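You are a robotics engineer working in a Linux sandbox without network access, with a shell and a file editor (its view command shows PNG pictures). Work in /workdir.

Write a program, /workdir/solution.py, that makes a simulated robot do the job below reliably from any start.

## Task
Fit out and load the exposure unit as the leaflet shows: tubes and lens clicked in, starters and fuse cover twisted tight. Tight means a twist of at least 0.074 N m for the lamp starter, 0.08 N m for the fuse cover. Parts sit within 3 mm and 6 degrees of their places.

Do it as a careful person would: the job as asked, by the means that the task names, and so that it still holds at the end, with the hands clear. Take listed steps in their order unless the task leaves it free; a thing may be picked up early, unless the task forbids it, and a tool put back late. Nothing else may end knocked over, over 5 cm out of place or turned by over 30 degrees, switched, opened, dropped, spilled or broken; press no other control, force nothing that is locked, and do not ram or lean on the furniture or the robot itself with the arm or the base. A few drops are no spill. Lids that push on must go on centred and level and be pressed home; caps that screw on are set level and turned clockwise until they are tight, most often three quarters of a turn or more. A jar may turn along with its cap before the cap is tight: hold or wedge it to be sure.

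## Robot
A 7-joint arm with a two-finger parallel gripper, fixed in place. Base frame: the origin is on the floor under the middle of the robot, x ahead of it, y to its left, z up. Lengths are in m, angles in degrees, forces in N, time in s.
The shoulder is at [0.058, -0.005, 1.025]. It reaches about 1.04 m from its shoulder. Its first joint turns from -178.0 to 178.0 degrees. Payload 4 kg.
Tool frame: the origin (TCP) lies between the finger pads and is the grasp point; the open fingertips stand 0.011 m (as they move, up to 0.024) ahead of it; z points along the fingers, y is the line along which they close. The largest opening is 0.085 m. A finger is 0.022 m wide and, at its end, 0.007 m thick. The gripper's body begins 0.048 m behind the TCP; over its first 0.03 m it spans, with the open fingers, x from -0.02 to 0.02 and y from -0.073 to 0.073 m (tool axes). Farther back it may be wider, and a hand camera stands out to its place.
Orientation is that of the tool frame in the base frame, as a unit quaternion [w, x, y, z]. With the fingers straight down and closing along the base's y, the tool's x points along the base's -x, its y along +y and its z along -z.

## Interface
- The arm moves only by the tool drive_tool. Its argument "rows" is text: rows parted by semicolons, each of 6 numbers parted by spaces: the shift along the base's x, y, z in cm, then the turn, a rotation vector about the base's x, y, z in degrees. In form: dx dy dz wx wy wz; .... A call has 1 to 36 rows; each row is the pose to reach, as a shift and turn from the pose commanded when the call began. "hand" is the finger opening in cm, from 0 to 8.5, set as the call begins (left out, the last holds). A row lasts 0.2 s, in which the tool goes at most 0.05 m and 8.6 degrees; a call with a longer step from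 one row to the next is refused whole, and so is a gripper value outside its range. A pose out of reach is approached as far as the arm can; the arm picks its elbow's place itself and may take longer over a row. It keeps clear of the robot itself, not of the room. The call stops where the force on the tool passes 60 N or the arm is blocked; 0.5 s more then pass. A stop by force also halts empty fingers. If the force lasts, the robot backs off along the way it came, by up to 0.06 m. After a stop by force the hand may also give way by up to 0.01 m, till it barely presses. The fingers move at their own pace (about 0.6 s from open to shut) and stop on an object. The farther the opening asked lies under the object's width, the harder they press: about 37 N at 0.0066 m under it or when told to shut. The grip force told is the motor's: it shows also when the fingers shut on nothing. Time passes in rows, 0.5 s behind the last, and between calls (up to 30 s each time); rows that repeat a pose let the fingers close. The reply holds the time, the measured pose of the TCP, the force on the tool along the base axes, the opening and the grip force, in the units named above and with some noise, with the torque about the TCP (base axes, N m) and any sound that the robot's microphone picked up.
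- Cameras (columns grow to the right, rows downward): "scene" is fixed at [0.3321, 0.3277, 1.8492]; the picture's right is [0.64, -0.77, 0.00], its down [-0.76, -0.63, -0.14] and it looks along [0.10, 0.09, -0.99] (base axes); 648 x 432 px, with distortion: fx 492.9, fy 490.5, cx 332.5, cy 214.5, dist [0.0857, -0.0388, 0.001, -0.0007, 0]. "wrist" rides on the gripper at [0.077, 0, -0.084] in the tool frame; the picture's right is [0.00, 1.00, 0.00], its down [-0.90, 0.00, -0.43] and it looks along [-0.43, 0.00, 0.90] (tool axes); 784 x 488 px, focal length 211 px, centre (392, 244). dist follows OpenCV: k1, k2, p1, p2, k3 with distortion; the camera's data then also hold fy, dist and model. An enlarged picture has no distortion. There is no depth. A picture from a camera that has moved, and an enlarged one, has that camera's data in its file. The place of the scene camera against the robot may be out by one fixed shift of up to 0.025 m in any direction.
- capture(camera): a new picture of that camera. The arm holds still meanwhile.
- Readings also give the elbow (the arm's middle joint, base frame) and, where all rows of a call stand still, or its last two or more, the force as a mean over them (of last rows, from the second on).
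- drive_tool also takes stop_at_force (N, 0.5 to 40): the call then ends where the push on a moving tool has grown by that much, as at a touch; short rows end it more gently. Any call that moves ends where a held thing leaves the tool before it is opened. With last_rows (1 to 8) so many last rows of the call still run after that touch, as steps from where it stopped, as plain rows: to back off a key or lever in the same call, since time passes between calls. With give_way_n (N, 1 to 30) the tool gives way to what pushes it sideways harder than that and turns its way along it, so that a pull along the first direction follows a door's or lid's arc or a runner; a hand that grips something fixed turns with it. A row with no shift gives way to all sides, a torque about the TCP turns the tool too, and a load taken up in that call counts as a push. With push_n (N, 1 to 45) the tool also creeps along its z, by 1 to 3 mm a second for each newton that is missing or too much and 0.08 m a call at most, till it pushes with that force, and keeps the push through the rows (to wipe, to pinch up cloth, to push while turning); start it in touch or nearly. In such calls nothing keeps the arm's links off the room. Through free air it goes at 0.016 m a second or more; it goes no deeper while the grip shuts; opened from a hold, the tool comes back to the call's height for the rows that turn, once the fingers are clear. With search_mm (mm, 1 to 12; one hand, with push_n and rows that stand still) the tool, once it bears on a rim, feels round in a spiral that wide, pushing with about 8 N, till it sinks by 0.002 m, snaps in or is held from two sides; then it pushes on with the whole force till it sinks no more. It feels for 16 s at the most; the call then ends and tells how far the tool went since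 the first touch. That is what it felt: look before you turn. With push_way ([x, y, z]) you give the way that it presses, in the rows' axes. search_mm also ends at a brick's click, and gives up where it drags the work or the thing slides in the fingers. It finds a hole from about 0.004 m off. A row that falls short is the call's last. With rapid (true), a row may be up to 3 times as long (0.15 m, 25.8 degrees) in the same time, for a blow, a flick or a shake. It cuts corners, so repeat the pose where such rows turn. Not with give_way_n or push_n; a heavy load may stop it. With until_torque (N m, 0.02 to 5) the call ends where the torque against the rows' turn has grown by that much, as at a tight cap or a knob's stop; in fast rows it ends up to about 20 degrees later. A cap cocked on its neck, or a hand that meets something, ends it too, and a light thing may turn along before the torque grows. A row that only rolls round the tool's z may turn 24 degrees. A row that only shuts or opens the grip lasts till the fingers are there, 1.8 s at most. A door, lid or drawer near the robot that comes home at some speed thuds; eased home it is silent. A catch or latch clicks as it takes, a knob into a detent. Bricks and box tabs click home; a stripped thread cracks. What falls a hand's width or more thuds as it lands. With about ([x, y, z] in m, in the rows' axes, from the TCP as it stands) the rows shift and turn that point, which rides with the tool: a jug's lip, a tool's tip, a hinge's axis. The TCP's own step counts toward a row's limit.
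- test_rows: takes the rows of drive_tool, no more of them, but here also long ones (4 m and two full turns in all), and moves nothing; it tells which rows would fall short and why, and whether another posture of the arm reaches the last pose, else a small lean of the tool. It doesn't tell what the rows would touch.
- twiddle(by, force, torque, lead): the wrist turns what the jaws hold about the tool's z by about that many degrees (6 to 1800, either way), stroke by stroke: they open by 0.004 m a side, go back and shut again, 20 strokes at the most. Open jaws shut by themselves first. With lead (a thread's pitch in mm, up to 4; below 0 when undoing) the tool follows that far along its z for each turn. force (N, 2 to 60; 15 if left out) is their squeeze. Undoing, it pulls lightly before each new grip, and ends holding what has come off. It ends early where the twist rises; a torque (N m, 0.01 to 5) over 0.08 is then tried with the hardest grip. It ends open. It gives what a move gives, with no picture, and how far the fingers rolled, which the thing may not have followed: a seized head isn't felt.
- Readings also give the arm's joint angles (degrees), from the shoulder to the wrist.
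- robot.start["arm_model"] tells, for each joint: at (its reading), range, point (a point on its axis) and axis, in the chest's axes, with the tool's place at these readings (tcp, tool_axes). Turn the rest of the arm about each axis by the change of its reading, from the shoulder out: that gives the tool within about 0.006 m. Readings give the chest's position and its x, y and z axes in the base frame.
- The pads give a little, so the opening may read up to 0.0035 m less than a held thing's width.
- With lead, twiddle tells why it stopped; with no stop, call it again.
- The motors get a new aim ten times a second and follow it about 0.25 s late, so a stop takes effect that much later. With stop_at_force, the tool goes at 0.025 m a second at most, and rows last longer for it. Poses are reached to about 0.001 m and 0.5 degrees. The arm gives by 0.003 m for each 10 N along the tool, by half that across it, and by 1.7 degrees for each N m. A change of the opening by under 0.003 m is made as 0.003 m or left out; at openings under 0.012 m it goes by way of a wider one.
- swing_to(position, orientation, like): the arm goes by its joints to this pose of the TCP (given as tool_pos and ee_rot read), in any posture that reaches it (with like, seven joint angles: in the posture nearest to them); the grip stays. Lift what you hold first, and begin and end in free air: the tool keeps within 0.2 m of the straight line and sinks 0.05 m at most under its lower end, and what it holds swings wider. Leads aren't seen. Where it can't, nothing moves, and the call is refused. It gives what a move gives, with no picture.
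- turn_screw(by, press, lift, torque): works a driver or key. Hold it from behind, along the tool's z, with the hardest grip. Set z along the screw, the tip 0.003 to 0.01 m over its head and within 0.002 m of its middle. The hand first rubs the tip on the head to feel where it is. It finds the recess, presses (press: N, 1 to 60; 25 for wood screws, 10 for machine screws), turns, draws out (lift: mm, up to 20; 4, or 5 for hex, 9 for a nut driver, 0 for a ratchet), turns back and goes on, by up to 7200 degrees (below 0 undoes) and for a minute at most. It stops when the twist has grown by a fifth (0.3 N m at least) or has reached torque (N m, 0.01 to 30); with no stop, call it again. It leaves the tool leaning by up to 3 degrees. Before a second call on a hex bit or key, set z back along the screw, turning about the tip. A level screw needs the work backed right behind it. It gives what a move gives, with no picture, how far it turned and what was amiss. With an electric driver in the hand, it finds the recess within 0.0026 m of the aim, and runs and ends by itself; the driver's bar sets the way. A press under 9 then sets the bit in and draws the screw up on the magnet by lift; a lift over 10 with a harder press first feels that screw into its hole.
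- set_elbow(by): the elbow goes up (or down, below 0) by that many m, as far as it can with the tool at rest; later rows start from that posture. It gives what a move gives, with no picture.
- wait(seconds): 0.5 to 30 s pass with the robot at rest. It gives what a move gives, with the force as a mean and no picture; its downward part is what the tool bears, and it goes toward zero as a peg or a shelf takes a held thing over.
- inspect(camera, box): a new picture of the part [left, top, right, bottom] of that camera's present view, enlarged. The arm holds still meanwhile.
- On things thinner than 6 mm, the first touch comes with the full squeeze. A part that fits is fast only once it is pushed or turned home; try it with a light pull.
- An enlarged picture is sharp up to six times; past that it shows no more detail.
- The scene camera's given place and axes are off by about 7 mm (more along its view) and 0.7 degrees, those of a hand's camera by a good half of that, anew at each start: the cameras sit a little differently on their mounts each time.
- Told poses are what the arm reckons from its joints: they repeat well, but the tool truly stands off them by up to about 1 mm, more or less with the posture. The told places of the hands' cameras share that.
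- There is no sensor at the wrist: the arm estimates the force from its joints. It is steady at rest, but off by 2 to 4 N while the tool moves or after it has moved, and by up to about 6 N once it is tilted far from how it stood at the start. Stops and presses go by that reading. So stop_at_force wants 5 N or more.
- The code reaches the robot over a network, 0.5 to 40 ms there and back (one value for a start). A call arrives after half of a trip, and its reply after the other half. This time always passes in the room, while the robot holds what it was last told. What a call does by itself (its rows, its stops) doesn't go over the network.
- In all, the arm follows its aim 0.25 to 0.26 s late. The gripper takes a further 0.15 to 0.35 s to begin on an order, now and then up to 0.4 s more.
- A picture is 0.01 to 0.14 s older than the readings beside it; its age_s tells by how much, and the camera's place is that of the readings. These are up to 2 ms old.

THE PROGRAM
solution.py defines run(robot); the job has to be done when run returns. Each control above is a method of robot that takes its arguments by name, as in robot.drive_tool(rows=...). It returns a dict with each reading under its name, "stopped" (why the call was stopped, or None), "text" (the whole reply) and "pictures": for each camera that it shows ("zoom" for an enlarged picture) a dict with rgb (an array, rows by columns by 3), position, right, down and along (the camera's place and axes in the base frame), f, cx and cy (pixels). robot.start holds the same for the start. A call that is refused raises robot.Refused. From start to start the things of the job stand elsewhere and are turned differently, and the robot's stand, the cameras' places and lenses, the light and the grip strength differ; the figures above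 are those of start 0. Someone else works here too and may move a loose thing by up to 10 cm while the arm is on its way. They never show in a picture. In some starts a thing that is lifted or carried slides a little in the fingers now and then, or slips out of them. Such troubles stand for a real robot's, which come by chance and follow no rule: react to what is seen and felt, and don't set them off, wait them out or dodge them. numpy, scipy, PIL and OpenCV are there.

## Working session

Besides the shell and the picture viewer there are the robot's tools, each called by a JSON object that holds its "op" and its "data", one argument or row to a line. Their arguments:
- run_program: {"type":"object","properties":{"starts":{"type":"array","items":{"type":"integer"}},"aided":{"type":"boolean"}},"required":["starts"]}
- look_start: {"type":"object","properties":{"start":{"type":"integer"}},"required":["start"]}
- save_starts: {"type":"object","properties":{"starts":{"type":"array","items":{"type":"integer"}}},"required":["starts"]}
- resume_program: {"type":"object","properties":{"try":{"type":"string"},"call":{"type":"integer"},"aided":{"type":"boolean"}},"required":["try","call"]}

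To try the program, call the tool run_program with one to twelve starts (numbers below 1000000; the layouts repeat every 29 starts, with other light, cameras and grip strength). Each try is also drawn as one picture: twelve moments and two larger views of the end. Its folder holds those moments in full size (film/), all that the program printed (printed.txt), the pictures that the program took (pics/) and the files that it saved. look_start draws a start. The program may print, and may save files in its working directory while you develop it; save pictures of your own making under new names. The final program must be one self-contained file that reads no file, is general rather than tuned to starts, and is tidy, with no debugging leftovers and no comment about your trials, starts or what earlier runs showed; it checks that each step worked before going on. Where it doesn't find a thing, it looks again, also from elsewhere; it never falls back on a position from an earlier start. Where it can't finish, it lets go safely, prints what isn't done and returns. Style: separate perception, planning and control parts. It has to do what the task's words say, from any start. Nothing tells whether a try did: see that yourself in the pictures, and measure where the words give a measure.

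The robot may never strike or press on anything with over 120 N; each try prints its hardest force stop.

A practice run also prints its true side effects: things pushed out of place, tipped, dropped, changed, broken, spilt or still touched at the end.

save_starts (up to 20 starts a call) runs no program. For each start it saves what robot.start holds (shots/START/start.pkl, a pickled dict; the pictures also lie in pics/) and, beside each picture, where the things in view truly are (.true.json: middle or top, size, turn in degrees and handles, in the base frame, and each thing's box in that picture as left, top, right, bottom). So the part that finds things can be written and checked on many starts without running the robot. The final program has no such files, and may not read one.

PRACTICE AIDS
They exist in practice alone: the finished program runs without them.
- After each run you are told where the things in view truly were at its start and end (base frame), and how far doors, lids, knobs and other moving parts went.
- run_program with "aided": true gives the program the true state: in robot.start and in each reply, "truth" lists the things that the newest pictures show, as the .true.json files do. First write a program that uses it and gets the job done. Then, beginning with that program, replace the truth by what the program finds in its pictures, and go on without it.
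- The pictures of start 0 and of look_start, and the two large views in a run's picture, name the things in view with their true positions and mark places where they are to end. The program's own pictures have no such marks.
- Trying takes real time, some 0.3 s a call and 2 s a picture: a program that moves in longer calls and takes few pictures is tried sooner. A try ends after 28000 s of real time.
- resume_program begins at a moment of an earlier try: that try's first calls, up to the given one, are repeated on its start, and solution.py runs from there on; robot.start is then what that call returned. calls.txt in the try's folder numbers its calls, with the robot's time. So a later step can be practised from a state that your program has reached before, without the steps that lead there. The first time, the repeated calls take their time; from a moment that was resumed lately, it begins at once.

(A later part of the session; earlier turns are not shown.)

```bash
cd /workdir; cat src/c_perception.py
```

```text
# =====================================================================================
# Perception
# =====================================================================================

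LIKELY, SURE = 0.45, 0.72


class View:
    """One picture and the camera that took it. fingers: the solids of the hand that may show in it."""

    def __init__(self, rgb, focal, centre, camera, fingers=(), tint=np.zeros(3)):
        self.rgb, self.f, self.centre = np.asarray(rgb, np.float32), focal, np.array(centre)
        self.camera, self.fingers, self.tint = camera, list(fingers), tint
        smooth = cv2.GaussianBlur(self.rgb, (0, 0), 0.8)
        level = cv2.GaussianBlur(self.rgb, (0, 0), 3) + 20
        self.slopes = [cv2.Sobel(smooth, -1, dx, 1 - dx, scale=1 / 8) / level for dx in (1, 0)]
        self.grain = max(float(np.median(length(self.slopes[0][::4, ::4]))), 0.004)

    @staticmethod
    def of(picture, mount=np.eye(4), fingers=(), tint=np.zeros(3)):
        rgb, focal, centre = picture['rgb'], picture['f'], (picture['cx'], picture['cy'])
        if 'dist' in picture:
            lens = np.array([[focal, 0, centre[0]], [0, picture.get('fy', focal), centre[1]], [0, 0, 1]])
            plain = np.array([[focal, 0, centre[0]], [0, focal, centre[1]], [0, 0, 1]])
            rgb = cv2.undistort(np.ascontiguousarray(rgb), lens, np.array(picture['dist'], float), None, plain)
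        told = frame(picture['right'], picture['down'], picture['along'], np.array(picture['position']) * 1000)
        return View(rgb, focal, centre, told @ mount, fingers, tint)

    def window(self, point, radius, pixel):
        """The neighbourhood of a point, resampled to pixels of the given size."""
        zoom, half = 1 / (pixel * self.scale(point)), int(radius / pixel)
        corner = self.project(point) * zoom - half
        source = cv2.GaussianBlur(self.rgb, (0, 0), max(0.4 / zoom, 0.3))
        rgb = cv2.warpAffine(source, np.c_[np.eye(2) * zoom, -corner], (2 * half + 1,) * 2,
                             borderMode=cv2.BORDER_REPLICATE)
        return View(rgb, self.f * zoom, self.centre * zoom - corner, self.camera, self.fingers, self.tint)

    def colours(self, points):
        columns, rows = np.clip(np.rint(self.project(points)), 0, np.array(self.rgb.shape[1::-1]) - 1).astype(int).T
        return self.rgb[rows, columns]

    @property
    def eye(self):
        return place(self.camera)

    def project(self, points):
        p = (points - self.eye) @ self.camera[:3, :3]
        return p[..., :2] * (self.f / np.maximum(p[..., 2:], 1)) + self.centre

    def scale(self, points):
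        """Pixels per mm at the points."""
        return self.f / np.maximum((points - self.eye) @ self.camera[:3, 2], 1)

    def frames(self, points, border=3):
        pixels = self.project(points)
        return ((pixels > border) & (pixels < np.array(self.rgb.shape[1::-1]) - 1 - border)).all(-1)

    def shows(self, points, blockers=(), border=3):
        """Which of the points (one row each) are in the picture and not covered."""
        seen = self.frames(points, border)
        seen[seen] = ~hidden(self.eye, points[seen], self.fingers + list(blockers))
        return seen


def sample(image, pixels):
    """Image values at a two-dimensional array of pixel positions."""
    return cv2.remap(image, pixels.astype(np.float32), None, cv2.INTER_LINEAR, borderMode=cv2.BORDER_CONSTANT)


def hues(rgb):
    logs = np.log(rgb + 8)
    return np.stack([logs[..., 0] - logs[..., 1], logs[..., 2] - logs[..., 1], logs.mean(-1)], -1)


def paintedness(rgb, tint):
    """For each paint, how much more a colour looks like it than like the bench."""
    miss = ((hues(rgb) - tint).astype(np.float32)[..., None, :] - PAINTS[:, :3]) / PAINTS[:, 3:]
    likeness = np.exp(-0.5 * (miss * miss).sum(-1))
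    backdrop = likeness[..., [BLUE, PLY, BAIZE]]
    rival = backdrop.sum(-1, keepdims=True) + 0.05 + likeness
    rival[..., [BLUE, PLY, BAIZE]] -= backdrop
    return likeness / rival


def tint_of(views, bench):
    """The light's colour and the camera's gain, from the blue of the control panel."""
    points = apply(bench, grid(spaced(112, 200, 4), spaced(-98, 98, 4), [PANEL]))
    colours = np.vstack([view.colours(points)[view.shows(points)] for view in views])
    return np.median(hues(colours), 0) - PAINTS[BLUE, :3]


class Probe:
    """The picture's edges found across a shape's outline, within a reach."""

    def __init__(self, view, shape, pose, reach, blockers=()):
        points, tangents = shape.outline(pose, view.eye)
        seen = view.shows(points, blockers)
        self.points = points[seen]
        self.count = len(self.points)
        if not self.count:
            return
        pixels = view.project(self.points)
        along = view.project(self.points + tangents[seen]) - pixels
        self.weight, along = np.minimum(length(along) / 8, 1), normed(along)
        across = along[:, ::-1] * [-1, 1]
        scale = view.scale(self.points)
        self.reach = np.clip(reach * np.median(scale), 2.5, 90)
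        offsets = np.arange(-np.ceil(self.reach) - 2, np.ceil(self.reach) + 2.5)
        strip = pixels[:, None] + across[:, None] * offsets[:, None]
        gx, gy = (sum(sample(slope, strip + along[:, None] * k) for k in (-2, 0, 2)) / 3 for slope in view.slopes)
        strength = length(gx * across[:, None, :1] + gy * across[:, None, 1:])
        sideways = length(gx * along[:, None, :1] + gy * along[:, None, 1:])[:, 1:-1]
        before, here, after = strength[:, :-2], strength[:, 1:-1], strength[:, 2:]
        is_peak = (here >= before) & (here > after) & (here > 2.5 * view.grain) & (here > 1.8 * sideways)
        self.offsets = offsets[1:-1] + is_peak * 0.5 * (before - after) / np.minimum(before - 2 * here + after, -1e-6)
        self.peaks = is_peak * here / (here + 8 * view.grain)
        depthward = -((pixels - view.centre) * across).sum(1) / view.f
        self.slope = np.column_stack([across, depthward]) @ view.camera[:3, :3].T * scale[:, None]

    def motion(self, about):
        """Pixels across the outline per mm and degree that the shape moves."""
        return np.hstack([self.slope, np.radians(np.cross(self.points - about, self.slope))])

    def match(self, expected, width):
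        """The best edge near each expected offset, and the trust that it deserves."""
        miss = (self.offsets - expected[:, None]) / width
        best = (self.peaks * np.exp(-0.5 * miss ** 2)).argmax(1)
        rows = np.arange(self.count)
        return self.offsets[rows, best], self.peaks[rows, best] / (1 + 2 * miss[rows, best] ** 2) ** 2

    def tally(self, expected, width):
        """For each row of expected offsets, how much of the outline lies near an edge."""
        columns = self.peaks.shape[1]
        nearby = cv2.dilate(self.peaks.astype(np.float32), np.ones((1, 2 * int(width) + 1)))
        nearby = cv2.GaussianBlur(nearby, (0, 1), max(width / 2, 0.5)) * self.weight[:, None].astype(np.float32)
        index = np.clip(np.rint(expected + (columns - 1) / 2), 0, columns - 1).astype(np.int32)
        return nearby.ravel()[index + np.arange(self.count, dtype=np.int32) * columns].sum(1)


def search(shape, pose, views, steps, grain, blockers=()):
    """The pose, out of small steps from the given one, whose outline best lies on edges. grain: their spacing."""
    reach = length(steps[:, :3]).max() + np.radians(length(steps[:, 3:]).max()) * shape.radius + grain
    score = np.zeros(len(steps))
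    for view in views:
        probe = Probe(view, shape, pose, reach, blockers)
        if probe.count:
            expected = steps.astype(np.float32) @ probe.motion(place(pose)).T.astype(np.float32)
            score += probe.tally(expected, 0.5 * grain * np.median(view.scale(probe.points)))
    return stepped(pose, steps[score.argmax()])


def solve(probes, jacobians, stiffness, pull):
    """The parameter step that best lays the outlines on edges; the prior is stiffness @ step = pull."""
    step = np.zeros(stiffness.shape[1])
    for share in np.geomspace(1, 0.25, 10):
        A, b = stiffness.T @ stiffness, stiffness.T @ pull
        for probe, J in zip(probes, jacobians):
            offsets, trust = probe.match(J @ step, max(probe.reach * share, 1))
            weighted = J.T * (trust * probe.weight)
            A, b = A + weighted @ J, b + weighted @ offsets
        step = np.linalg.solve(A, b)
    return step


def refine(shape, pose, views, spread, reach, blockers=(), pivot=None):
    """Fits a shape's pose to the edges in the views. spread: how far off it may be along and about the pivot's axes."""
    pivot, lever = shift(place(pose)) if pivot is None else pivot, np.eye(6)
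    lever[:3, 3:] = np.radians(np.cross(np.eye(3), place(pivot) - place(pose))).T
    stiffness = np.kron(np.eye(2), pivot[:3, :3].T) @ lever / np.array(spread)[:, None]
    start = pose
    for each in (reach, reach / 2, min(reach / 4, 0.8)):
        probes = [p for p in (Probe(view, shape, pose, each, blockers) for view in views) if p.count]
        pose = stepped(pose, solve(probes, [p.motion(place(pose)) for p in probes], stiffness,
                                   stiffness @ step_between(pose, start)))
    return pose


def support(shape, pose, views, blockers=()):
    """The share of a shape's outline that lies on edges, and how many pixels of outline are seen."""
    found = total = 0
    for view in views:
        probe = Probe(view, shape, pose, 0.5, blockers)
        if probe.count:
            found += (probe.weight * np.minimum(2 * probe.match(np.zeros(probe.count), probe.reach)[1], 1)).sum()
            total += probe.weight.sum()
    return found / max(total, 1e-6), total * 8


def locate_unit(bench, views, reach, blockers=()):
    """The bench's pose as the views have it, up to a reach from the given one."""
    for span, grain in ((reach, max(reach / 6, 1)), (2, 0.7)):
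        across = spaced(-span, span, grain)
        steps = grid(across, across, across[::2], [0], [0], across[::2] / 4)
        bench = search(UNIT, bench, views, steps, grain, blockers)
    spread = 0.7 if len(views) == 1 else 0.01
    return refine(UNIT, bench, views, (3, 3, 3, spread, spread, 1), 1.5, blockers)


def track_unit(bench, views, blockers):
    """The unit's pose after it may have been nudged along the board."""
    fits = []
    for span in (0, 6, 25):
        across = spaced(-span, span, max(span / 8, 1))
        start = search(UNIT, bench, views, grid(across, across, [0], [0], [0], across / 3), max(span / 8, 1), blockers)
        found = refine(UNIT, start, views, (2, 2, 0.01, 0.001, 0.001, 0.7), 2 + span / 10, blockers)
        fits.append((support(UNIT, found, views, blockers)[0] - span / 500, found))
    return max(fits, key=lambda fit: fit[0])[1]


def adjust(bench, views, sightings):
    """Fits the bench's pose and the wrist camera's mount to each view's own sighting. Returns both."""
    spread = np.r_[20, 20, 20, 0.01, 0.01, 5, 6, 6, 6, 1, 1, 1, np.tile([0.25] * 3 + [0.03] * 3, len(views))]
    probes = [Probe(view, UNIT, seen, 0.5) for view, seen in zip(views, sightings)]
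    matches = [probe.match(np.zeros(probe.count), 1.5) for probe in probes]
    mount = np.eye(4)
    for _ in range(3):
        A, b = np.diag(spread ** -2), np.zeros(len(spread))
        b[6:12] = step_between(mount, np.eye(4)) / spread[6:12] ** 2
        for k, (view, seen, probe, (offsets, trust)) in enumerate(zip(views, sightings, probes, matches)):
            J = np.zeros((probe.count, len(spread)))
            J[:, :6] = probe.motion(place(seen))
            J[:, 6:12] = J[:, 12 + 6 * k:18 + 6 * k] = -probe.motion(view.eye) @ np.kron(np.eye(2), view.camera[:3, :3])
            expected = view.camera @ inverse(view.camera @ mount) @ bench
            weighted = J.T * (trust * probe.weight)
            A, b = A + weighted @ J, b + weighted @ (offsets - J[:, :6] @ step_between(seen, expected))
        step = np.linalg.solve(A, b)
        bench, mount = stepped(bench, step[:6]), stepped(mount, step[6:12])
    return bench, mount


def calibration(bench, views):
    """The bench's exact pose, the error of the wrist camera's mount and how well they fit views all round the unit."""
    starts = [shift(offset) @ bench for offset in [0 * Z, *grid(*[[-13, 13]] * 3)]]
    sightings = [max((locate_unit(start, [view], 12) for start in starts), key=lambda fit: support(UNIT, fit, [view]))
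                 for view in views]
    for _ in range(2):
        supports = np.array([support(UNIT, seen, [view])[0] for seen, view in zip(sightings, views)])
        good = np.flatnonzero(supports >= 0.8 * np.median(supports))
        bench, mount = adjust(bench, [views[k] for k in good], [sightings[k] for k in good])
        expected = [view.camera @ inverse(view.camera @ mount) @ bench for view in views]
        sightings = [locate_unit(pose, [view], 2) for pose, view in zip(expected, views)]
    return bench, mount, np.median([support(UNIT, pose, [view])[0] for pose, view in zip(expected, views)])


def resemblance(shape, pose, views, blockers=()):
    """From 0 to 1, how well the views show the shape at this pose, by its edges and its paints."""
    painted, area = np.zeros(len(PAINTS)), np.zeros(len(PAINTS))
    for view in views:
        points, areas, paints = shape.skin(pose, view.eye)
        seen = view.shows(points, blockers)
        if seen.any():
            likeness = paintedness(view.colours(points[seen]), view.tint)[np.arange(seen.sum()), paints[seen]]
            painted += np.bincount(paints[seen], likeness * areas[seen], len(PAINTS))
            area += np.bincount(paints[seen], areas[seen], len(PAINTS))
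    if area.sum() < 60:
        return 0.0
    weight = np.sqrt(area) * np.where(np.arange(len(PAINTS)) == METAL, 0.3, 1)
    paint = weight @ (painted / np.maximum(area, 1e-6)) / weight.sum()
    return support(shape, pose, views, blockers)[0] * min(0.25 + paint * 1.25, 1)


def spill(kind, pose, views):
    """How much the surroundings of a supposed part have its paints too, as they do on a cloth or a label."""
    solids, likenesses = moved(kind.shape.solids, pose), [np.zeros(1)]
    halo = np.vstack([solid.grown(4).shell(kind.shape.radius / 4) for solid in solids])
    for view in views:
        beside = view.frames(halo) & ~hidden(view.eye, 2 * halo - view.eye, [solid.grown(1.5) for solid in solids])
        likenesses.append(paintedness(view.colours(halo[beside]), view.tint)[:, kind.keys].max(1))
    return np.concatenate(likenesses).mean()


def paint_map(kind, points, views, fixtures, known, beyond):
    """How much of the kind's key paints shows at each point, leaving out known things up to so far beyond it."""
    total, count = np.zeros(len(points)), np.zeros(len(points))
    for view in views:
        seen = np.flatnonzero(view.frames(points))
        likeness = paintedness(view.colours(points[seen]), view.tint)[:, kind.keys].sum(1)
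        clear, painted = np.ones(len(seen), bool), points[seen[likeness > 0.1]]
        clear[likeness > 0.1] = (view.shows(painted, fixtures)
                                 & ~hidden(view.eye, painted + beyond * normed(painted - view.eye), known))
        total[seen] += likeness * clear
        count[seen] += clear
    return total / np.maximum(count, 1)


def seeds(kind, bench, views, fixtures, others, region, anywhere):
    """Bench points near which the kind's key paints show, the likeliest first."""
    cell = 2 if kind.shape.radius < 25 else 4
    size = int((2 if kind.square else 1.4) * kind.radius / cell) | 1
    margin = kind.radius * (1 if kind.square else 4)
    xs, ys = (np.arange(low - margin, high + margin, cell) for low, high in region)
    floor = grid(xs, ys, [0.0])
    floor[:, 2] = ground(floor)
    points, scores = floor + Z * np.array(kind.levels)[:, None, None], []
    known = [solid.grown(2) for thing in others for solid in thing.solids]
    for layer in points:
        score = paint_map(kind, apply(bench, layer), views, fixtures, known, 0 if anywhere else 60)
        score = cv2.blur(np.float32(score * ((floor[:, 2] <= 0) | anywhere)).reshape(len(xs), -1), (size, size))
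        score = (cv2.blur(score, (size // 5 | 1,) * 2) if kind.square
                 else cv2.morphologyEx(score, cv2.MORPH_TOPHAT, np.ones((4 * size + 1,) * 2)))
        scores.append(score.ravel() * inside(region, floor))
    points, scores = points.reshape(-1, 3), np.ravel(scores)
    for _ in range(2 * kind.count + 10 + 15 * anywhere):
        best = scores.argmax()
        if scores[best] < 0.1:
            return
        yield points[best]
        scores[length(points[:, :2] - points[best, :2]) < max(kind.radius * 1.5, 14, kind.half * 0.5)] = 0


def evidence(window):
    """Per pixel: the likeness to each paint, then the edge strength in eight directions."""
    gx, gy = window.slopes
    edges = [length(gx * np.cos(a) + gy * np.sin(a)) for a in np.arange(8, dtype=np.float32) * np.pi / 8]
    edges = [np.maximum(a - b, 0) / (a + 0.06) for a, b in zip(edges, edges[4:] + edges[:4])]
    return np.dstack([paintedness(window.rgb, window.tint), cv2.dilate(np.dstack(edges), np.ones((2, 2)))])


def guesses(kind, bench, seed, views, blockers, askew, count=3):
    """The resting poses at a bench point that best fit the views."""
    pixel = float(np.clip(kind.shape.radius / 30, 0.6, 2))
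    span = 66 if kind is TUBE else 14 + 0.4 * kind.radius
    offsets = grid(*[spaced(-span, span, min(2.5 * pixel, 3))] * 2, [0.0])
    centre = apply(bench, seed)
    windows = [view.window(centre, kind.shape.radius + 1.2 * span + 12, pixel) for view in views]
    maps, ranked = [evidence(window) for window in windows], []
    for turn in resting_turns(kind, askew):
        near = offsets if kind.square else offsets[kind.shape.solids[0].distance(offsets @ turn[:3, :3]) < 9]
        spots, body = near + seed * [1, 1, 0], apply(turn, kind.shape.patches[:40, :3]) * [0.8, 0.8, 1]
        lowest = apply(turn, kind.shape.edges[:, :3])[:, 2].min()
        spots[:, 2] = (ground(spots[:, None] + body) - body[:, 2]).max(1) + body[:, 2].min() - lowest + kind.perch
        pose, score, weight = bench @ shift(seed) @ turn, np.zeros(len(spots)), 1e-6
        for view, window, layers in zip(views, windows, maps):
            outline, tangents = kind.shape.outline(pose, view.eye)
            skin, areas, paints = kind.shape.skin(pose, view.eye)
            along = window.project(outline + tangents) - window.project(outline)
            directions = np.rint(np.arctan2(along[:, 1], along[:, 0]) * 8 / np.pi + 4).astype(int) % 8
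            a, b = evenly(length(along), 60), evenly(areas / np.sqrt(np.bincount(paints, areas)[paints]), 60)
            points, layer = np.vstack([outline[a], skin[b]]), np.r_[directions[a] + len(PAINTS), paints[b]]
            seen = view.shows(points, blockers)
            moves = window.project(apply(bench, spots)) - window.project(centre)
            strides = np.array([1, len(layers)]) * layers.shape[2]
            index = np.rint(window.project(points[seen])).astype(int) @ strides + layer[seen]
            score += layers.take(index + (np.rint(moves).astype(int) @ strides)[:, None], mode='clip').sum(1)
            weight += 0.7 * seen.sum() + 0.3 * len(seen)
        ranked.append((score.max() / weight, bench @ shift(spots[score.argmax()]) @ turn))
    ranked.sort(key=lambda entry: -entry[0])
    DEBUG(kind,seed,ranked[:3]) #DBG
    return [pose for score, pose in ranked[:count] if score > max(0.88 * ranked[0][0], 0.25)]


def evenly(weights, count):
    """Indices of so many samples, spread by weight."""
    return np.searchsorted(np.cumsum(weights), (np.arange(count) + 0.5) / count * weights.sum())


def settle(kind, bench, pose):
    """The pose exactly level and on the ground, if the part is about so; else None."""
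    axis = pose[:3, 2]
    ideal = np.sign(axis[2]) * Z if abs(axis[2]) > 0.7 else normed(axis * [1, 1, 0])
    local = inverse(bench) @ aligning(axis, ideal, place(pose)) @ pose
    rise = ground(place(local)) + (kind.half + kind.perch if abs(axis[2]) > 0.7 else kind.radius - 0.2) - local[2, 3]
    if angle(axis, ideal) < 120 / kind.shape.radius and abs(rise) < 2.5:
        return bench @ shift(rise * Z) @ local
    return None


def pin_down(kind, bench, pose, views, blockers, spread=4.0):
    """Fits a part from a rough pose. Returns the pose and its resemblance."""
    twist = np.degrees(spread / kind.shape.radius)
    pose = refine(kind.shape, pose, views, [spread] * 3 + [twist] * 3, spread, blockers)
    rivals = {COVER: [spin(Z * a) for a in (0, 15)], TUBE: [shift(Z * a) for a in (0, -4, 4, -12, 12)]}.get(kind)
    if rivals:
        pose = max((refine(kind.shape, pose @ T, views, (2, 2, 2, 5, 5, 10), 1.5, blockers) for T in rivals),
                   key=lambda each: resemblance(kind.shape, each, views, blockers))
    score, level = resemblance(kind.shape, pose, views, blockers), settle(kind, bench, pose)
    if level is not None:
        level = refine(kind.shape, level, views, (2, 2, 0.05, 0.03, 0.03, twist), 1.2, blockers)
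        level_score = resemblance(kind.shape, level, views, blockers)
        if level_score > score - 0.04:
            return level, level_score
    return pose, score


def agreement(shape, pose, view, blockers):
    """How well one view bears out a part that is expected there; its paints count for less than in a search."""
    return (resemblance(shape, pose, [view], blockers) + support(shape, pose, [view], blockers)[0]) / 2


def presence(thing, views, blockers):
    """How well a thing shows in close views, each of which may be a little off."""
    shape, scores = thing.kind.shape, [0.0]
    for view in views:
        pose = refine(shape, thing.pose, [view], (0.3, 0.3, 0.3, 0.3, 0.3, 1), 1.5, blockers)
        scores.append(resemblance(shape, pose, [view], blockers))
    return max(thing.score, np.mean(sorted(scores)[-2:]))


def follow_up(kind, pose, view, blockers):
    """Fits a part that may have crept a little along the ground. Returns the pose and a score."""
    found = max((refine(kind.shape, pose @ spin(Z * a), [view], (3, 3, 0.2, 0.3, 0.3, 1), 3, blockers)
                 for a in ((0, -10, 10) if kind is COVER else (0,))),
                key=lambda each: support(kind.shape, each, [view], blockers)[0])
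    sight = normed(place(pose) - view.eye)
    vague = (place(found) - place(pose)) @ sight * (abs(sight[2]) < 0.4)
    return shift(-vague * sight) @ found, agreement(kind.shape, found, view, blockers)


def in_hand(kind, pose, tool, view, blockers):
    """Fits a part between the fingers, where it may sag, slide, swing or be squashed. Returns the pose and a score."""
    twist, pads = min(np.degrees(2 / kind.shape.radius), 3), tool @ shift(15 * Z)
    sags = spaced(-5, 5, 0.5) if kind in (GLASS, SCREEN) else [0]
    down = normed(np.cross(tool[:3, 1], np.cross(tool[:3, 1], Z)))
    slides = [down * far + np.cross(tool[:3, 1], down) * off for far, off in grid(*[spaced(-15, 15, 1.5)] * 2)
              if far >= 0 and abs(off) <= 3 + 0.7 * far * (not kind.square)]

    def fit(shape, swing=None):
        has_slid, start = swing is not None, spin(tool[:3, 1] * (swing or 0), place(pads)) @ pose
        steps = [step_between(start, spin(tool[:3, 0] * sag, place(pads)) @ start) for sag in sags]
        steps = np.array([step + np.r_[slide, 0, 0, 0] for step in steps for slide in slides] if has_slid else steps)
        play = 2 if has_slid else 0.1 if kind.square else 1
        sway = twist if kind in (TUBE, GLASS, SCREEN) else 0.02 if kind is PAD else 1 if has_slid else 0.4
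        found = refine(shape, search(shape, start, [view], steps, 1.5, blockers), [view],
                       (play, min(play, 0.7), play, sway / 2, 2 * sway, twist), 2.5, blockers, pads)
        return agreement(shape, found, view, blockers) - (0.1 if kind.square else 0.06) * has_slid, found, shape

    closing = tool[:3, 1] @ pose[:3, :3]
    shapes = [kind.shape.squeezed(closing, factor) for factor in spaced(0.74, 1, 0.02)] if kind is PAD else [kind.shape]
    fits = sorted(map(fit, shapes), key=lambda each: -each[0])
    shapes = [shape for _, _, shape in fits[:3]]
    for swing in np.array([0, 1, -1, 2, -2, 3, -3, 4, -4]) * 3 * twist:
        if max(each[0] for each in fits) < SURE + 0.04:
            fits += [fit(shape, swing) for shape in shapes]
    score, found, _ = max(fits, key=lambda each: each[0])
    sight = normed(place(pose) - view.eye)
    vague = np.clip((place(found) - place(pose)) @ sight, -1.5, 1.5) * (not kind.square)
    return shift(-vague * sight) @ found, score


def seat_seen(seat, world, views):
    """The pose of a seat as the views have it: on the unit or, for a weight, on the pad's pin."""
    if seat.kind is RING:
        pad = next(thing for thing in world.things if thing.kind is PAD)
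        pose = refine(PAD.shape, pad.pose, views, (1, 1, 0.05, 0.05, 0.05, 1), 2.5, world.parts(pad))
        return shift((place(pose) - place(world.bench)) * [1, 1, 0]) @ world.bench @ seat.pose
    if seat.kind.square:
        return world.bench @ seat.pose
    return refine(UNIT, world.bench, views, (1, 1, 0.02, 0.01, 0.01, 0.1), 1.5, world.parts()) @ seat.pose


def outline_of(kind, pose, margin):
    """Points that a picture must take in to show a part and a margin round it."""
    return np.vstack([solid.grown(margin).shell(25) for solid in moved(kind.shape.solids, pose)])


def best_views(views, point, blockers, count=3):
    seeing = [view for view in views if view.shows(point[None], blockers, 6)[0]]
    return sorted(seeing, key=lambda view: -view.scale(point) * normed(view.eye - point)[2] ** 2)[:count]


def detect(kind, wanted, bench, views, fixtures, others, region, anywhere=False):
    """Up to so many parts of a kind in a region of the bench; with anywhere, also on the unit and on other things."""
    found, blockers = [], fixtures + [solid for thing in others for solid in thing.solids]
    for seed in seeds(kind, bench, views, fixtures, others, region, anywhere):
        point = apply(bench, seed)
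        near = best_views(views, point, blockers)
        if not near or any(gap(point[None], thing.solids) < 6 for thing in found if thing.score > SURE):
            continue
        fits = [pin_down(kind, bench, pose, near, blockers)
                for pose in guesses(kind, bench, seed, near, blockers, anywhere)]
        DEBUG(kind,seed,[f[::-1] for f in fits]) #DBG
        if fits:
            pose, score = max(fits, key=lambda fit: fit[1])
            found = distinct(found + [Thing(kind, pose, score * (1 - spill(kind, pose, near) ** 1.5))], others)
        if sum(thing.score > SURE for thing in found) >= wanted:
            break
    return found[:wanted]


def distinct(candidates, others):
    """The convincing candidates that don't take the room of a better one or of another thing."""
    kept = []
    for thing in sorted(candidates, key=lambda each: -each.score):
        core = np.vstack([solid.grown(-3).shell(8) for solid in thing.solids])
        if thing.score > LIKELY and gap(core, [s for other in kept + others for s in other.solids]) > 0:
            kept.append(thing)
    return kept


def rough_bench(views, centre, span, headings, cell):
    """The bench pose, level with a point and round it, at which a blue case best lies on a yellow board."""
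    half = int(530 / cell)
    pattern = grid(*[np.arange(-half, half + 1) * cell] * 2, [0.0])
    axis = np.arange(-int(span / cell) - half, int(span / cell) + half + 1) * cell
    layers, ranked = [], []
    for level in (PANEL, 0):
        points = centre + grid(axis, axis, [level])
        total, count = np.zeros(len(points)), np.zeros(len(points))
        for view in views:
            seen = view.frames(points)
            red, blue, _ = (hues(view.colours(points[seen])) - np.median(hues(view.rgb[::8, ::8]), (0, 1))).T
            total[seen] += np.clip(blue - red, -0.25, 0.25)
            count[seen] += 1
        layers.append((total / np.maximum(count, 1)).reshape(len(axis), -1).astype(np.float32))
    for turn in headings:
        surface = ground(apply(spin(-Z * turn), pattern)).reshape(2 * half + 1, -1)
        case, board = (np.float32(surface == level) for level in (PANEL, 0))
        score = (cv2.matchTemplate(layers[0], case / case.sum(), cv2.TM_CCORR)
                 - cv2.matchTemplate(layers[1], board / board.sum(), cv2.TM_CCORR))
        at = axis[half + np.array(np.unravel_index(score.argmax(), score.shape))]
        ranked.append((score.max(), shift(centre + np.r_[at, 0]) @ spin(Z * turn)))
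    return max(ranked, key=lambda entry: entry[0])[1]


def sight_bench(bench, views):
    """The bench's pose from wide wrist views, some cm and degrees from the given one, and how well it fits."""
    headings = heading(bench[:3, 0]) + np.arange(-8, 9, 1.5)
    fits = [locate_unit(rough_bench(views, place(bench) + Z * rise, 120, headings, 5), views, 12)
            for rise in range(-48, 49, 16)]
    supports = [support(UNIT, fit, views)[0] for fit in fits]
    return fits[np.argmax(supports)], max(supports)
```

```bash
cd /workdir; cat src/d_planning.py
```

```text
# =====================================================================================
# Planning
# =====================================================================================

SHOULDER = np.array([60.0, 0, 1025])
UPPER_ARM, FOREARM, WRIST = 420.8, 314.3, 309.5
DOWN = spin(X * 180)
STAND_OFF, HOVER = 45, 14
TWIST_STEP, STEEPEST = 15, 62


class Seat:
    """Where a part belongs in the bench frame.

    depth: how far the part goes in. stroke: the last of that way, which takes a press or a twist.
    torque, turn: the twist that locks it. slack: the last of the way, which it may drop.
    play: how far off its middle it may be seen.
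    """

    def __init__(self, kind, at, depth, stroke=0.0, torque=0.0, turn=0, slack=0, play=2.8):
        self.kind, self.pose = kind, shift(at) @ spin(Y * 90 * (kind is TUBE))
        self.depth, self.stroke, self.slack, self.play = depth, stroke, slack, play
        self.torque, self.turn = torque, turn
        self.clicks, self.pitch = stroke > 0 and not turn, stroke * 360 / max(turn, 1)
        self.is_stacked = kind.square or kind is RING

    def miss(self, bench, pose):
        """How far a part is from the seat; under 1 it is in it."""
        step = step_between(pose, nearest_likeness(self.kind, bench @ self.pose, pose))
        lean = np.clip(np.degrees(2.8 / self.kind.shape.radius), 1.3, 5.5)
        return max(length(step[:2]) / self.play, abs(step[2]) / 3.5, length(step[3:]) / lean)

    def holds(self, bench, pose):
        """Whether a part rests in the seat, though it may not be pressed or turned home."""
        return self.miss(bench, pose) < 1 + self.stroke / 3.5


SEATS = [*(Seat(TUBE, (0, y, 26.5), 18, stroke=1) for y in CLIP_ROWS),
         *(Seat(STARTER, (*at, 65), 8.5, stroke=1, torque=0.074, turn=90) for at in SOCKETS),
         Seat(FUSE, (*POST, 67), 24.5, slack=5), Seat(LENS, (*STUB, 58), 9, stroke=2),
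         Seat(COVER, (*POST, 78), 23, stroke=4, torque=0.08, turn=720),
         Seat(GLASS, (0, 0, 56.5), 7, slack=4), Seat(SCREEN, (0, 0, 64.2), 14, play=2.1),
         Seat(PAD, (0, 0, 91.2), 23, play=2.1),
         Seat(RING, (0, 0, 90), 46.5, play=3.5), Seat(RING, (0, 0, 106), 30.5, play=3.5)]


class World:
    """What is known of the bench and the things on it."""

    def __init__(self, bench):
        self.bench, self.things, self.forgotten, self.doubted, self.failed_picks = bench, [], [], [], []

    @property
    def fixtures(self):
        return moved(UNIT.solids + BOARD.solids[:2], self.bench)

    @property
    def canopy(self):
        """The room that any loose part may take, wherever it has been moved to."""
        return Solid.box((-700, 800), (-300, 200), (-20, 72)).moved(self.bench)

    def shift_bench(self, bench):
        """Takes a new pose for the unit, and the fitted parts along with it."""
        for thing in self.things:
            if thing.seat:
                thing.pose = bench @ inverse(self.bench) @ thing.pose
        self.bench = bench

    def local(self, point):
        return apply(inverse(self.bench), point)

    def loose(self, kind=None):
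        return [thing for thing in self.things if not thing.seat and kind in (None, thing.kind)]

    def empty_seats(self):
        return [seat for seat in SEATS if not any(thing.seat is seat for thing in self.things)]

    def stack(self):
        """The parts that have been laid on the unit, from the bottom up."""
        return [thing for seat in SEATS for thing in self.things if thing.seat is seat and seat.is_stacked]

    def load_on(self, tray):
        """The uppermost of the loose parts that lie on a tray, or None."""
        def underside(thing):
            return thing.pose[2, 3] - thing.kind.half

        loads = [other for other in self.loose() if tray.kind.square and underside(other) > underside(tray)
                 and length((place(other.pose) - place(tray.pose))[:2]) < tray.kind.radius - 10]
        return max(loads, key=underside, default=None)

    def missing(self, kind):
        return kind.count - sum(thing.kind is kind for thing in self.things)

    def forget(self, thing, doubted=False):
        self.things.remove(thing)
        self.forgotten.append(thing)
        self.doubted += [thing] * doubted

    def phantoms(self, kind):
        """What was twice taken for such a part and was none at a close look."""
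        doubted = [thing for thing in self.doubted if thing.kind is kind]
        return [a for a in doubted if sum(length(place(a.pose) - place(b.pose)) < 12 for b in doubted) > 1]

    def reluctance(self, tools):
        """For each tool pose, how often a pick from about there has ended in a setback."""
        return sum((length(tools[..., :3, 3] - place(failed)) < 8)
                   & ((tools * failed)[..., :3, :3].sum((-1, -2)) > 2.85) for failed in self.failed_picks)

    def others(self, thing):
        return [other for other in self.things if other is not thing]

    def parts(self, without=None):
        return [solid for thing in self.others(without) for solid in thing.solids]

    def blockers(self, without=None):
        return self.fixtures + self.parts(without)

    def uprights(self, without=None):
        """All that stands up from the board and the table."""
        return self.parts(without) + moved(UNIT.solids + BOARD.solids[1:] + KEEP_OUT, self.bench)

    def obstacles(self, without=None):
        return self.uprights(without) + moved([BOARD.solids[0], TABLE_TOP], self.bench)

    def supposing(self, things):
        """The same bench with other things on it."""
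        world = World(self.bench)
        world.things = things
        return world


def posture(tools):
    """The distance from shoulder to wrist and the seven joint angles, with the elbow up."""
    x, z = tools[..., :3, 0], tools[..., :3, 2]
    way = tools[..., :3, 3] - z * WRIST - SHOULDER
    span, along, side = length(way), normed(way), normed(np.cross(Z, way))
    bend = np.arccos(np.clip((span ** 2 + FOREARM ** 2 - UPPER_ARM ** 2) / (2 * span * FOREARM), -1, 1))[..., None]
    forearm = along * np.cos(bend) - np.cross(along, side) * np.sin(bend)
    upper_arm, hinge = normed(way - forearm * FOREARM), normed(np.cross(forearm, z))
    joints = [np.arctan2(way[..., 1], way[..., 0]), np.arctan2(dot(upper_arm, np.cross(side, Z)), upper_arm[..., 2]),
              0 * span, np.arccos(np.clip(dot(upper_arm, forearm), -1, 1)),
              -np.arctan2(dot(z, side), dot(z, np.cross(side, forearm))), np.arccos(np.clip(dot(z, forearm), -1, 1)),
              np.arctan2(dot(x, hinge), dot(x, np.cross(z, hinge)))]
    return span, np.degrees(np.stack(joints, -1))


def tool_at(joints):
    """The tool's pose at seven joint angles."""
    tool = shift(SHOULDER) @ spin(Z * joints[0])
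    for bend, roll, reach in zip(joints[1::2], joints[2::2], (UPPER_ARM, FOREARM, WRIST)):
        tool = tool @ spin(Y * bend) @ spin(-Z * roll) @ shift(Z * reach)
    return tool @ spin(Z * 180)


def way_to_plain_posture(joints):
    """Joint angles, in short hops, that lead to the elbow up and the tool hanging down; none has the wrist straight."""
    plain = np.r_[heading(place(tool_at(joints)) - SHOULDER), 10, 0, 85, 0, 85, 0]
    hops = np.linspace(joints, plain, int(np.abs(plain - joints).max() / 30) + 2)[1:]
    return hops[np.abs(hops[:, 5]) > 10]


def ramp(value, easy, limit):
    """A cost that is 0 up to the easy value, 1 at the limit and endless beyond it."""
    share = np.maximum((value - easy) / (limit - easy), 0)
    return np.where(share > 1, np.inf, share ** 2)


def strain(tools):
    span, joints = posture(tools)
    swivel, bend, roll = np.abs(np.moveaxis(joints[..., 4:], -1, 0))
    return (ramp(span, 680, 727) + ramp(span, 350, 285) + ramp(swivel, 45, 100) + ramp(bend, 35, 15)
            + ramp(bend, 92, 110) + ramp(roll, 100, 150))


def tilt(tools):
    return np.degrees(np.arccos(np.clip(-tools[..., 2, 2], -1, 1)))


def hand_cloud(opening, closed=None):
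    """Points on the hand; with the finger tips also where they stand when closed to the second opening."""
    sections = [(opening, back) for back in (0, 3, 7, 13, 20, 28, 38, 49, 62, 78)] + [(closed or opening, 0)]
    points = []
    for width, back in sections:
        wide = np.interp(back, [38, 49], [11, 19.5])
        thick = np.interp(back, [0, 7, 49, 78], [7, 12, 31, 31 + (85 - width) / 5])
        level = finger_lead(width) + 11 - back
        points.append(Solid.box((-wide, wide), (width / 2, width / 2 + thick), (level, level)).shell(6 + back / 12))
    points = np.vstack(points)
    return np.vstack([points, points * [1, -1, 1], BODY_CLOUD])


BODY_CLOUD = np.vstack([solid.shell(40 if solid.is_round else 18) for solid in HAND_BODY])


def clearances(cloud, tools, solids, enough=10.0):
    """For each tool pose and solid, the room between them; the hand's body counts as a little bigger than it is."""
    points = (cloud @ tools[:, :3, :3].transpose(0, 2, 1) + tools[:, None, :3, 3]).reshape(-1, 3)
    allowance = np.clip(-0.06 * cloud[:, 2], 0, 6)
    room = np.full((len(tools), len(solids)), enough)
    extents = [np.abs(solid.pose[:3, :3]) @ solid.half + enough + 6 for solid in solids]
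    for k, (solid, extent) in enumerate(zip(solids, extents)):
        near = np.flatnonzero(points[:, 2] < solid.pose[2, 3] + extent[2])
        for axis in (0, 1):
            near = near[np.abs(points[near, axis] - solid.pose[axis, 3]) < extent[axis]]
        np.minimum.at(room[:, k], near // len(cloud), solid.distance(points[near]) - allowance[near % len(cloud)])
    return room


def awkwardness(cloud, tools, obstacles, steepest=STEEPEST):
    """The cost of working at each of the tool poses: for lean, reach and nearness to things."""
    cost = 1.5 * ramp(tilt(tools), 0, steepest) + strain(tools)
    cost += np.maximum(strain(shift(40 * Z) @ tools), strain(tools @ shift(-STAND_OFF * Z)))
    flat, tools = cost.reshape(-1), tools.reshape(-1, 4, 4)
    for points in (cloud[cloud[:, 2] > cloud[:, 2].max() - 2], cloud):
        open_ones = np.flatnonzero(np.isfinite(flat))
        for batch in np.array_split(open_ones, len(open_ones) * len(points) // 200000 + 1):
            room = clearances(points, tools[batch], obstacles)
            nearness = (points is cloud) * (2 / np.maximum(room, 0.8) - 0.2).sum(1)
            flat[batch] += np.where(room.min(1) < 0.8, np.inf, nearness)
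    return cost


class Grips:
    """The ways to hold a kind of part: tool poses in the part's frame, with their costs.

    face: the points (x, z) that the pads may bear on. noses: how far down the part the pads may reach.
    bites: how far they may reach past the part's axis.
    """

    def __init__(self, width, face, noses, slants, bites=(), sides=(np.eye(4),), balance=None):
        self.width, tip = width, finger_lead(width) + 11
        face, tools, holds, offsets = np.insert(face, 1, 0, axis=1), [], [], []
        for slant in slants:
            sine, cosine = np.sin(np.radians(slant)), np.cos(np.radians(slant))
            for nose in noses:
                for bite in [11 * cosine + 5 * sine] + list(bites) * (slant >= 25):
                    tool = shift(11 * cosine - bite, 0, nose + 11 * sine) @ spin(Y * slant) @ DOWN @ shift(-tip * Z)
                    for side in sides:
                        flipped = side[2, 2] < 0
                        x, _, z = apply(inverse(tool), face * (-1 if flipped else 1)).T
                        bearing = np.clip(np.min([11 - np.abs(x), tip - z, z - tip + 37], 0) / 2.5, 0, 1)
                        for roll in (0, 180):
                            tools.append(side @ tool @ spin(Z * roll))
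                            holds.append(bearing.sum())
                            off_middle = 0 if balance is None else bearing @ face[:, balance] / max(bearing.sum(), 1)
                            offsets.append(side[2, 3] / 3 + off_middle + 14 * side[0, 0] * side[1, 0])
        holds = np.array(holds) / min(max(holds), 16 * len(set(face[:, 0])))
        costs = 2.5 * ramp(holds, 1, 0.2) + (np.array(offsets) / 6) ** 2
        self.tools, self.costs = np.array(tools)[np.isfinite(costs)], costs[np.isfinite(costs)]


def axis_line(low, high):
    return grid([0.0], np.arange(low, high + 0.5))


def bar_face(low, high):
    return grid(np.arange(-20, 21, 2.0), np.arange(low, high + 0.5))


ANY_SLANT, EITHER_END = [0, 8, 16, 24, 31, 38, 45, 52, 60, 75, 90], [np.eye(4), spin(Y * 180)]
GRIPS = {
    TUBE: Grips(15.8, axis_line(-50, 50), [-11], [90, 80, 70, 60], [6.3, 8.5], balance=2,
                sides=[shift(Z * along) for along in (0, -24, 24)]),
    STARTER: Grips(21.2, axis_line(-15, 15), [-11, -5, -1, 4], ANY_SLANT, [6, 8.5], EITHER_END),
    FUSE: Grips(10.2, axis_line(-18, 18), [-11, -4, 2, 5, 8], ANY_SLANT, [3.4, 4.1]),
    LENS: Grips(21, axis_line(-10, 2), [-14, -8, -6.5, -4.5], ANY_SLANT, [6, 8.5], EITHER_END),
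    COVER: Grips(27, axis_line(-14, 13), [-11, -6, -1], ANY_SLANT, [8.5, 11], EITHER_END),
    RING: Grips(52, axis_line(-8, 8), [-6, -4], ANY_SLANT[:-2]),
    PAD: Grips(14, axis_line(-6, 34), [4, 12], ANY_SLANT[:6], sides=[spin(Z * a) for a in range(0, 90, 15)]),
    GLASS: Grips(14, bar_face(-4, 8), [-3.5, -0.5], ANY_SLANT[:5], balance=0,
                 sides=[spin(Z * a) @ shift(90 * Y) @ spin(Z * b) for a in range(0, 360, 90) for b in (0, 180)]),
    SCREEN: Grips(18, bar_face(-9, 13), [-8, -2, 2.5], ANY_SLANT[:6], balance=0,
                  sides=[shift(71 * Y) @ spin(Z * b) for b in (0, 180)])}


def likenesses(kind, pose):
    """The poses in which a part looks and fits the same, in anticlockwise order about its axis."""
    if not kind.square:
        axis = pose[:3, 2]
        side = normed(np.cross(Z, axis)) if abs(axis[2]) < 0.999 else pose[:3, 1]
        pose = frame(np.cross(side, axis), side, axis, place(pose))
    step = 360 if kind is GLASS else 90 if kind.square else 7.5 if kind is TUBE else TWIST_STEP
    return np.array([pose @ end @ spin(Z * a) for end in EITHER_END[:1 + (kind in REVERSIBLE)]
                     for a in np.arange(0, 360, step)])


def nearest_likeness(kind, pose, present):
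    """The likeness of a pose that takes the least turn from the present one."""
    if kind.square:
        return min(likenesses(kind, pose), key=lambda each: length(step_between(present, each)[3:]))
    axis = pose[:3, 2] * (np.sign(pose[:3, 2] @ present[:3, 2]) if kind in REVERSIBLE else 1)
    return shift(place(pose) - place(present)) @ aligning(present[:3, 2], axis, place(present)) @ present


class Move:
    """One pick and place. start and goal are poses of the part, grip is the tool's pose in the part's frame."""

    def __init__(self, thing, start, grip, goal, seat, cost):
        self.thing, self.start, self.grip, self.goal, self.seat, self.cost = thing, start, grip, goal, seat, cost


class Planner:
    """Finds the next move for one thing; for one that is in the hand, with the grip that it has."""

    def __init__(self, world, thing, grip=None):
        self.world, self.thing, self.kind, self.at_least = world, thing, thing.kind, 0
        self.obstacles, grips = world.obstacles(thing), GRIPS[thing.kind]
        self.cloud = hand_cloud(grips.width + 8, grips.width)
        if grip is not None:
            self.grips, self.costs, self.starts = grip[None], np.zeros(1), thing.pose[None]
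            return
        starts = likenesses(self.kind, thing.pose)
        tools = starts @ grips.tools[:, None]
        costs = awkwardness(self.cloud, tools, self.obstacles) + grips.costs[:, None] + 1.5 * world.reluctance(tools)
        usable = np.isfinite(costs.min(1))
        self.grips, self.costs, self.starts = grips.tools[usable], costs.min(1)[usable], starts[costs.argmin(1)[usable]]

    def move_to(self, pose, seat=None):
        """The cheapest move to a pose, or None."""
        goals = likenesses(self.kind, pose)
        twisted = seat is not None and seat.torque > 0
        tools = shift(Z * (seat.slack if seat else 0)) @ goals @ self.grips[:, None]
        costs = awkwardness(self.cloud, tools, self.obstacles, 33 if twisted else STEEPEST)
        if twisted:
            ahead = np.maximum.accumulate([np.roll(costs, k, 1) for k in range(9)])
            costs = np.minimum(ahead[8], ahead[3] + 1.5)
        costs = costs + self.costs[:, None]
        if not np.isfinite(costs).any():
            return None
        grip, goal = np.unravel_index(costs.argmin(), costs.shape)
        return Move(self.thing, self.starts[grip], self.grips[grip], goals[goal], seat, costs.min())

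    def free_spots(self, count):
        """Roomy places on the board, within easy reach and not far from the thing."""
        size, world = self.kind.shape.radius, self.world
        xs, ys = (spaced(low + size + 20, high - size - 20, 12) for low, high in (BOARD_X, BOARD_Y))
        spots = apply(world.bench, grid(xs, ys, [0]))
        room = gap(spots[:, None] + Z * 14, world.uprights(self.thing)) - size
        cost = (2 * ramp(room, 70, 10) + length(spots - place(self.thing.pose)) / 300
                + ramp(np.abs(length((spots - SHOULDER)[:, :2]) - 560), 60, 200))
        cost[length(spots - place(self.thing.pose)) < self.at_least] = np.inf
        for _ in range(count):
            best = cost.argmin()
            if np.isfinite(cost[best]):
                yield spots[best]
            cost[length(spots - spots[best]) < 55] = np.inf

    def standing(self):
        """Moves that stand the thing upright on a free spot."""
        if self.kind is not TUBE:
            for spot in self.free_spots(4):
                yield self.move_to(shift(spot + Z * self.kind.half - place(self.world.bench)) @ self.world.bench)

    def lying(self):
        """Moves that lay the thing on a free spot, with its top where a leaning hand can get at it."""
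        reaching = spin(Y * -45) @ DOWN @ np.array([shift(-20 * Z) @ spin(Z * roll) for roll in (0, 180)])
        for spot in self.free_spots(0 if self.kind.square else 3):
            outward, along = heading(spot - SHOULDER), heading(self.world.bench[:3, 0])
            for turn in [along] if self.kind is TUBE else outward + np.array([115, 150, 210, 245]):
                pose = shift(spot + Z * self.kind.radius) @ spin(Z * turn) @ spin(Y * 90)
                move = self.move_to(pose)
                if move:
                    move.cost += min(awkwardness(self.cloud, pose @ reaching, self.world.uprights(self.thing)).min(), 6)
                    yield move

    def toward(self, seat):
        """The move into the seat or else, where that is awkward, one to where the thing can be gripped better."""
        upright = self.kind is TUBE or (abs if self.kind in REVERSIBLE else float)(self.thing.pose[2, 2]) > 0.85
        direct = self.move_to(self.world.bench @ seat.pose, seat)
        if direct and (upright or direct.cost < 6):
            return direct
        staged = cheapest(self.standing())
        if staged:
            staged.cost += 3
        return cheapest([direct, staged]) or cheapest(self.lying())

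    def aside(self, at_least=0):
        """A move to a free spot that is at least so far away."""
        self.at_least = at_least
        return cheapest(self.standing()) or cheapest(self.lying())

    def hindrance(self, seat):
        """A loose neighbour that can be moved and alone keeps the thing from being taken, or None."""
        world, centre = self.world, place(self.thing.pose)
        for other in sorted(world.loose(), key=lambda other: gap(centre[None], other.solids))[:4]:
            if other is not self.thing and Planner(world.supposing(world.others(other)), self.thing).toward(seat):
                if Planner(world, other).aside(90):
                    return other
        return None

    def way_out(self, seat):
        """The shortest level roll that takes a lying thing to where it can be gripped, or None."""
        world, pose = self.world, self.thing.pose
        shell = np.vstack([solid.grown(-1.5).shell(5) for solid in self.thing.solids])
        underside = place(pose)[None] - Z * self.kind.radius
        ways = [side * normed(np.cross(Z, pose[:3, 2])) for side in (1, -1) if abs(pose[2, 2]) < 0.15]
        for distance in (7, 11, 16, 22, 30):
            ways = [way for way in ways if gap(shell + way * distance, self.obstacles) > 0
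                    and gap(underside + way * (distance + 8), self.obstacles) < 2]
            for way in ways:
                rolled = Thing(self.kind, shift(way * distance) @ pose)
                if Planner(world.supposing(world.others(self.thing) + [rolled]), rolled).toward(seat):
                    return way * (distance + 2)
        return None

    def fingering(self, spot, ways, stroke):
        """The best pose, leant about one of the ways, for the shut fingers to bear on a spot and move on; or None."""
        tools = np.array([shift(spot) @ leaning(way * lean, heading(way * side))
                          @ shift(0, -6 * np.sign(lean) * side, -finger_lead(0) - 11)
                          for way in ways for lean in range(-40, 41, 10) for side in (1, -1)])
        costs = sum(awkwardness(hand_cloud(0), shift(stroke * share) @ tools, self.obstacles) for share in (0, 1))
        return tools[costs.argmin()] if np.isfinite(costs.min()) else None

    def rolling(self, roll):
        """Where the shut fingers bear on the lying thing and how they then move, to roll it that way; or None."""
        way, top = normed(roll), place(self.thing.pose) + Z * self.kind.radius
        for behind in (7, 3, 0, -3):
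            stroke = way * 2 * min(length(roll), behind + 7)
            tool = self.fingering(top - way * behind, [way], stroke)
            if tool is not None:
                return tool, stroke
        return None

    def pressing(self):
        """Where the shut fingers bear on top of the thing to press it down, or None."""
        top = place(self.thing.pose) + Z * (self.kind.radius if self.kind is TUBE else self.kind.half)
        return self.fingering(top, [(self.world.bench @ spin(Z * a))[:3, 0] for a in range(0, 180, 30)], -2 * Z)


def cheapest(moves):
    return min(filter(None, moves), key=lambda move: move.cost, default=None)


def widest_opening(tool, width, obstacles):
    """The finger opening for a grip: wide, as far as there is room."""
    for opening in np.minimum(width + np.array([24, 18, 13]), 85):
        if clearances(hand_cloud(opening), (tool @ shift(-2 * Z))[None], obstacles).min() > 2.5:
            return opening
    return width + 9


def twist_range(tool, axis_point, width, obstacles):
    """How far the hand can turn clockwise, and anticlockwise, about an upright axis."""
    cloud, angles = hand_cloud(width + 8, width), np.arange(5, 305, 5)
    limits = []
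    for way in (-1, 1):
        tools = np.array([spin(Z * way * a, axis_point) @ tool for a in angles])
        free = np.isfinite(strain(tools)) & (clearances(cloud, tools, obstacles).min(1) > 0.5)
        limits.append(5 * np.argmin(np.r_[free, False]))
    return limits


def twist(tool, axis_point, degrees, pitch):
    """Poses that turn the tool clockwise about an upright axis, going down with a thread's pitch."""
    angles = np.linspace(0, degrees, int(abs(degrees) / 7.5) + 2)[1:]
    return [shift(-Z * pitch * a / 360) @ spin(-Z * a, axis_point) @ tool for a in angles]


def leaning(lean, facing):
    """The tool pointing down with the camera toward a heading, then leant by a rotation vector."""
    return spin(lean) @ spin(Z * facing) @ DOWN


def attitude(tool, last_joint):
    """The lean and the heading of a tool pose; the heading counts whole turns as the last joint does."""
    lean = normed(np.cross(-Z, tool[:3, 2])) * tilt(tool)
    near = heading(place(tool) - tool[:3, 2] * WRIST - SHOULDER) + last_joint
    return lean, near + wrapped(heading((spin(-lean) @ tool)[:3, 0]) - near)


def eased(tool):
    """The tool leant about its TCP until the wrist is neither too far from the shoulder nor too near."""
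    for _ in range(40):
        span = posture(tool)[0]
        if 280 <= span <= 728:
            break
        tool = spin(normed(np.cross(place(tool) - SHOULDER, Z)) * np.sign(span - 500), place(tool)) @ tool
    return tool


def straight(start, goal, pace, swing=8.0):
    """Poses along the straight way, at most so many mm and degrees apart."""
    step = step_between(start, goal)
    count = int(max(length(step[:3]) / pace, length(step[3:]) / swing)) + 1
    return [stepped(start, step * k / count) for k in range(1, count + 1)]


def route(start, last_joint, goal, cloud, obstacles, pace):
    """Poses that lead up, across at the lowest safe height, and down."""
    ends = np.array([np.r_[place(tool), *lean, facing] for tool, (lean, facing) in
                     ((start, attitude(start, last_joint)), (goal, attitude(goal, posture(goal)[1][6])))])
    way = ends[1] - ends[0]
    count = int(max(length(way[:3]) / pace, (length(way[3:6]) + abs(way[6])) / 7.5)) + 1
    line = [shift(row[:3]) @ leaning(row[3:6], row[6]) for row in np.linspace(*ends, count + 1)]
    for level in ends[:, 2].min() + np.arange(0, 400, 12):
        across = [eased(shift(Z * max(level - tool[2, 3], 0)) @ tool) for tool in line]
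        dense = [pose for a, b in zip(across, across[1:]) for pose in straight(a, b, 14, 4)]
        if clearances(cloud, np.array(across[:1] + dense), obstacles, 11.0).min() > 10:
            break
    poses = straight(start, across[0], 20)
    poses += poses[-1:] + [pose for a, b in zip(across, across[1:]) for pose in straight(a, b, 45)]
    return poses + poses[-1:] + straight(across[-1], goal, 14)


def viewpoint(target, eye, mount, present, obstacles, cloud, facing=None):
    """A tool pose that brings the wrist camera near the given eye point, with the target well in view."""
    outward = heading(target - SHOULDER)
    leans = [lean for lean in grid(*[np.arange(-48, 49, 12)] * 2, [0]) if length(lean) < STEEPEST]
    facings = outward + np.arange(-135, 136, 22.5) if facing is None else facing + np.arange(-45, 46, 15)
    turns = np.array([spin(lean) for lean in leans])[:, None] @ np.array([leaning(0 * Z, f) for f in facings])
    inward = -spin(Z * outward)[:3, 0]
    offsets = np.array([inward * a + Z * b for a in (0, 30, 60, 100, 150, 220, -40, -90) for b in (0, 35, 70)])
    tools = np.repeat(turns[None], len(offsets), 0)
    tools[..., :3, 3] = (eye + offsets)[:, None, None] - turns[..., :3, :3] @ place(mount)
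    ray = np.einsum('o...ij,oi->o...j', tools[..., :3, :3], normed(target - eye - offsets))
    cost = (strain(tools) + 0.5 * ramp(tilt(tools), 0, STEEPEST) + (length(offsets) / 40)[:, None, None]
            + ramp(np.abs(ray[..., 0]), 0, 0.2) + ramp(np.abs(ray[..., 1]), 0, 0.6) + ramp(ray[..., 2], 0.7, 0.6))
    if facing is None:
        cost += 0.6 * (1 - tools[..., :3, 0] @ present[:3, 0])
    else:
        cost += ((facings - facing) / 20) ** 2
    tools = tools.reshape(-1, 4, 4)[np.argsort(cost, None)[:min(np.isfinite(cost).sum(), 600)]]
    for batch in np.array_split(tools, 20):
        clear = batch[clearances(cloud, batch, obstacles, 16.0).min(1) > 15]
        if len(clear):
            return clear[0]
    return None
```

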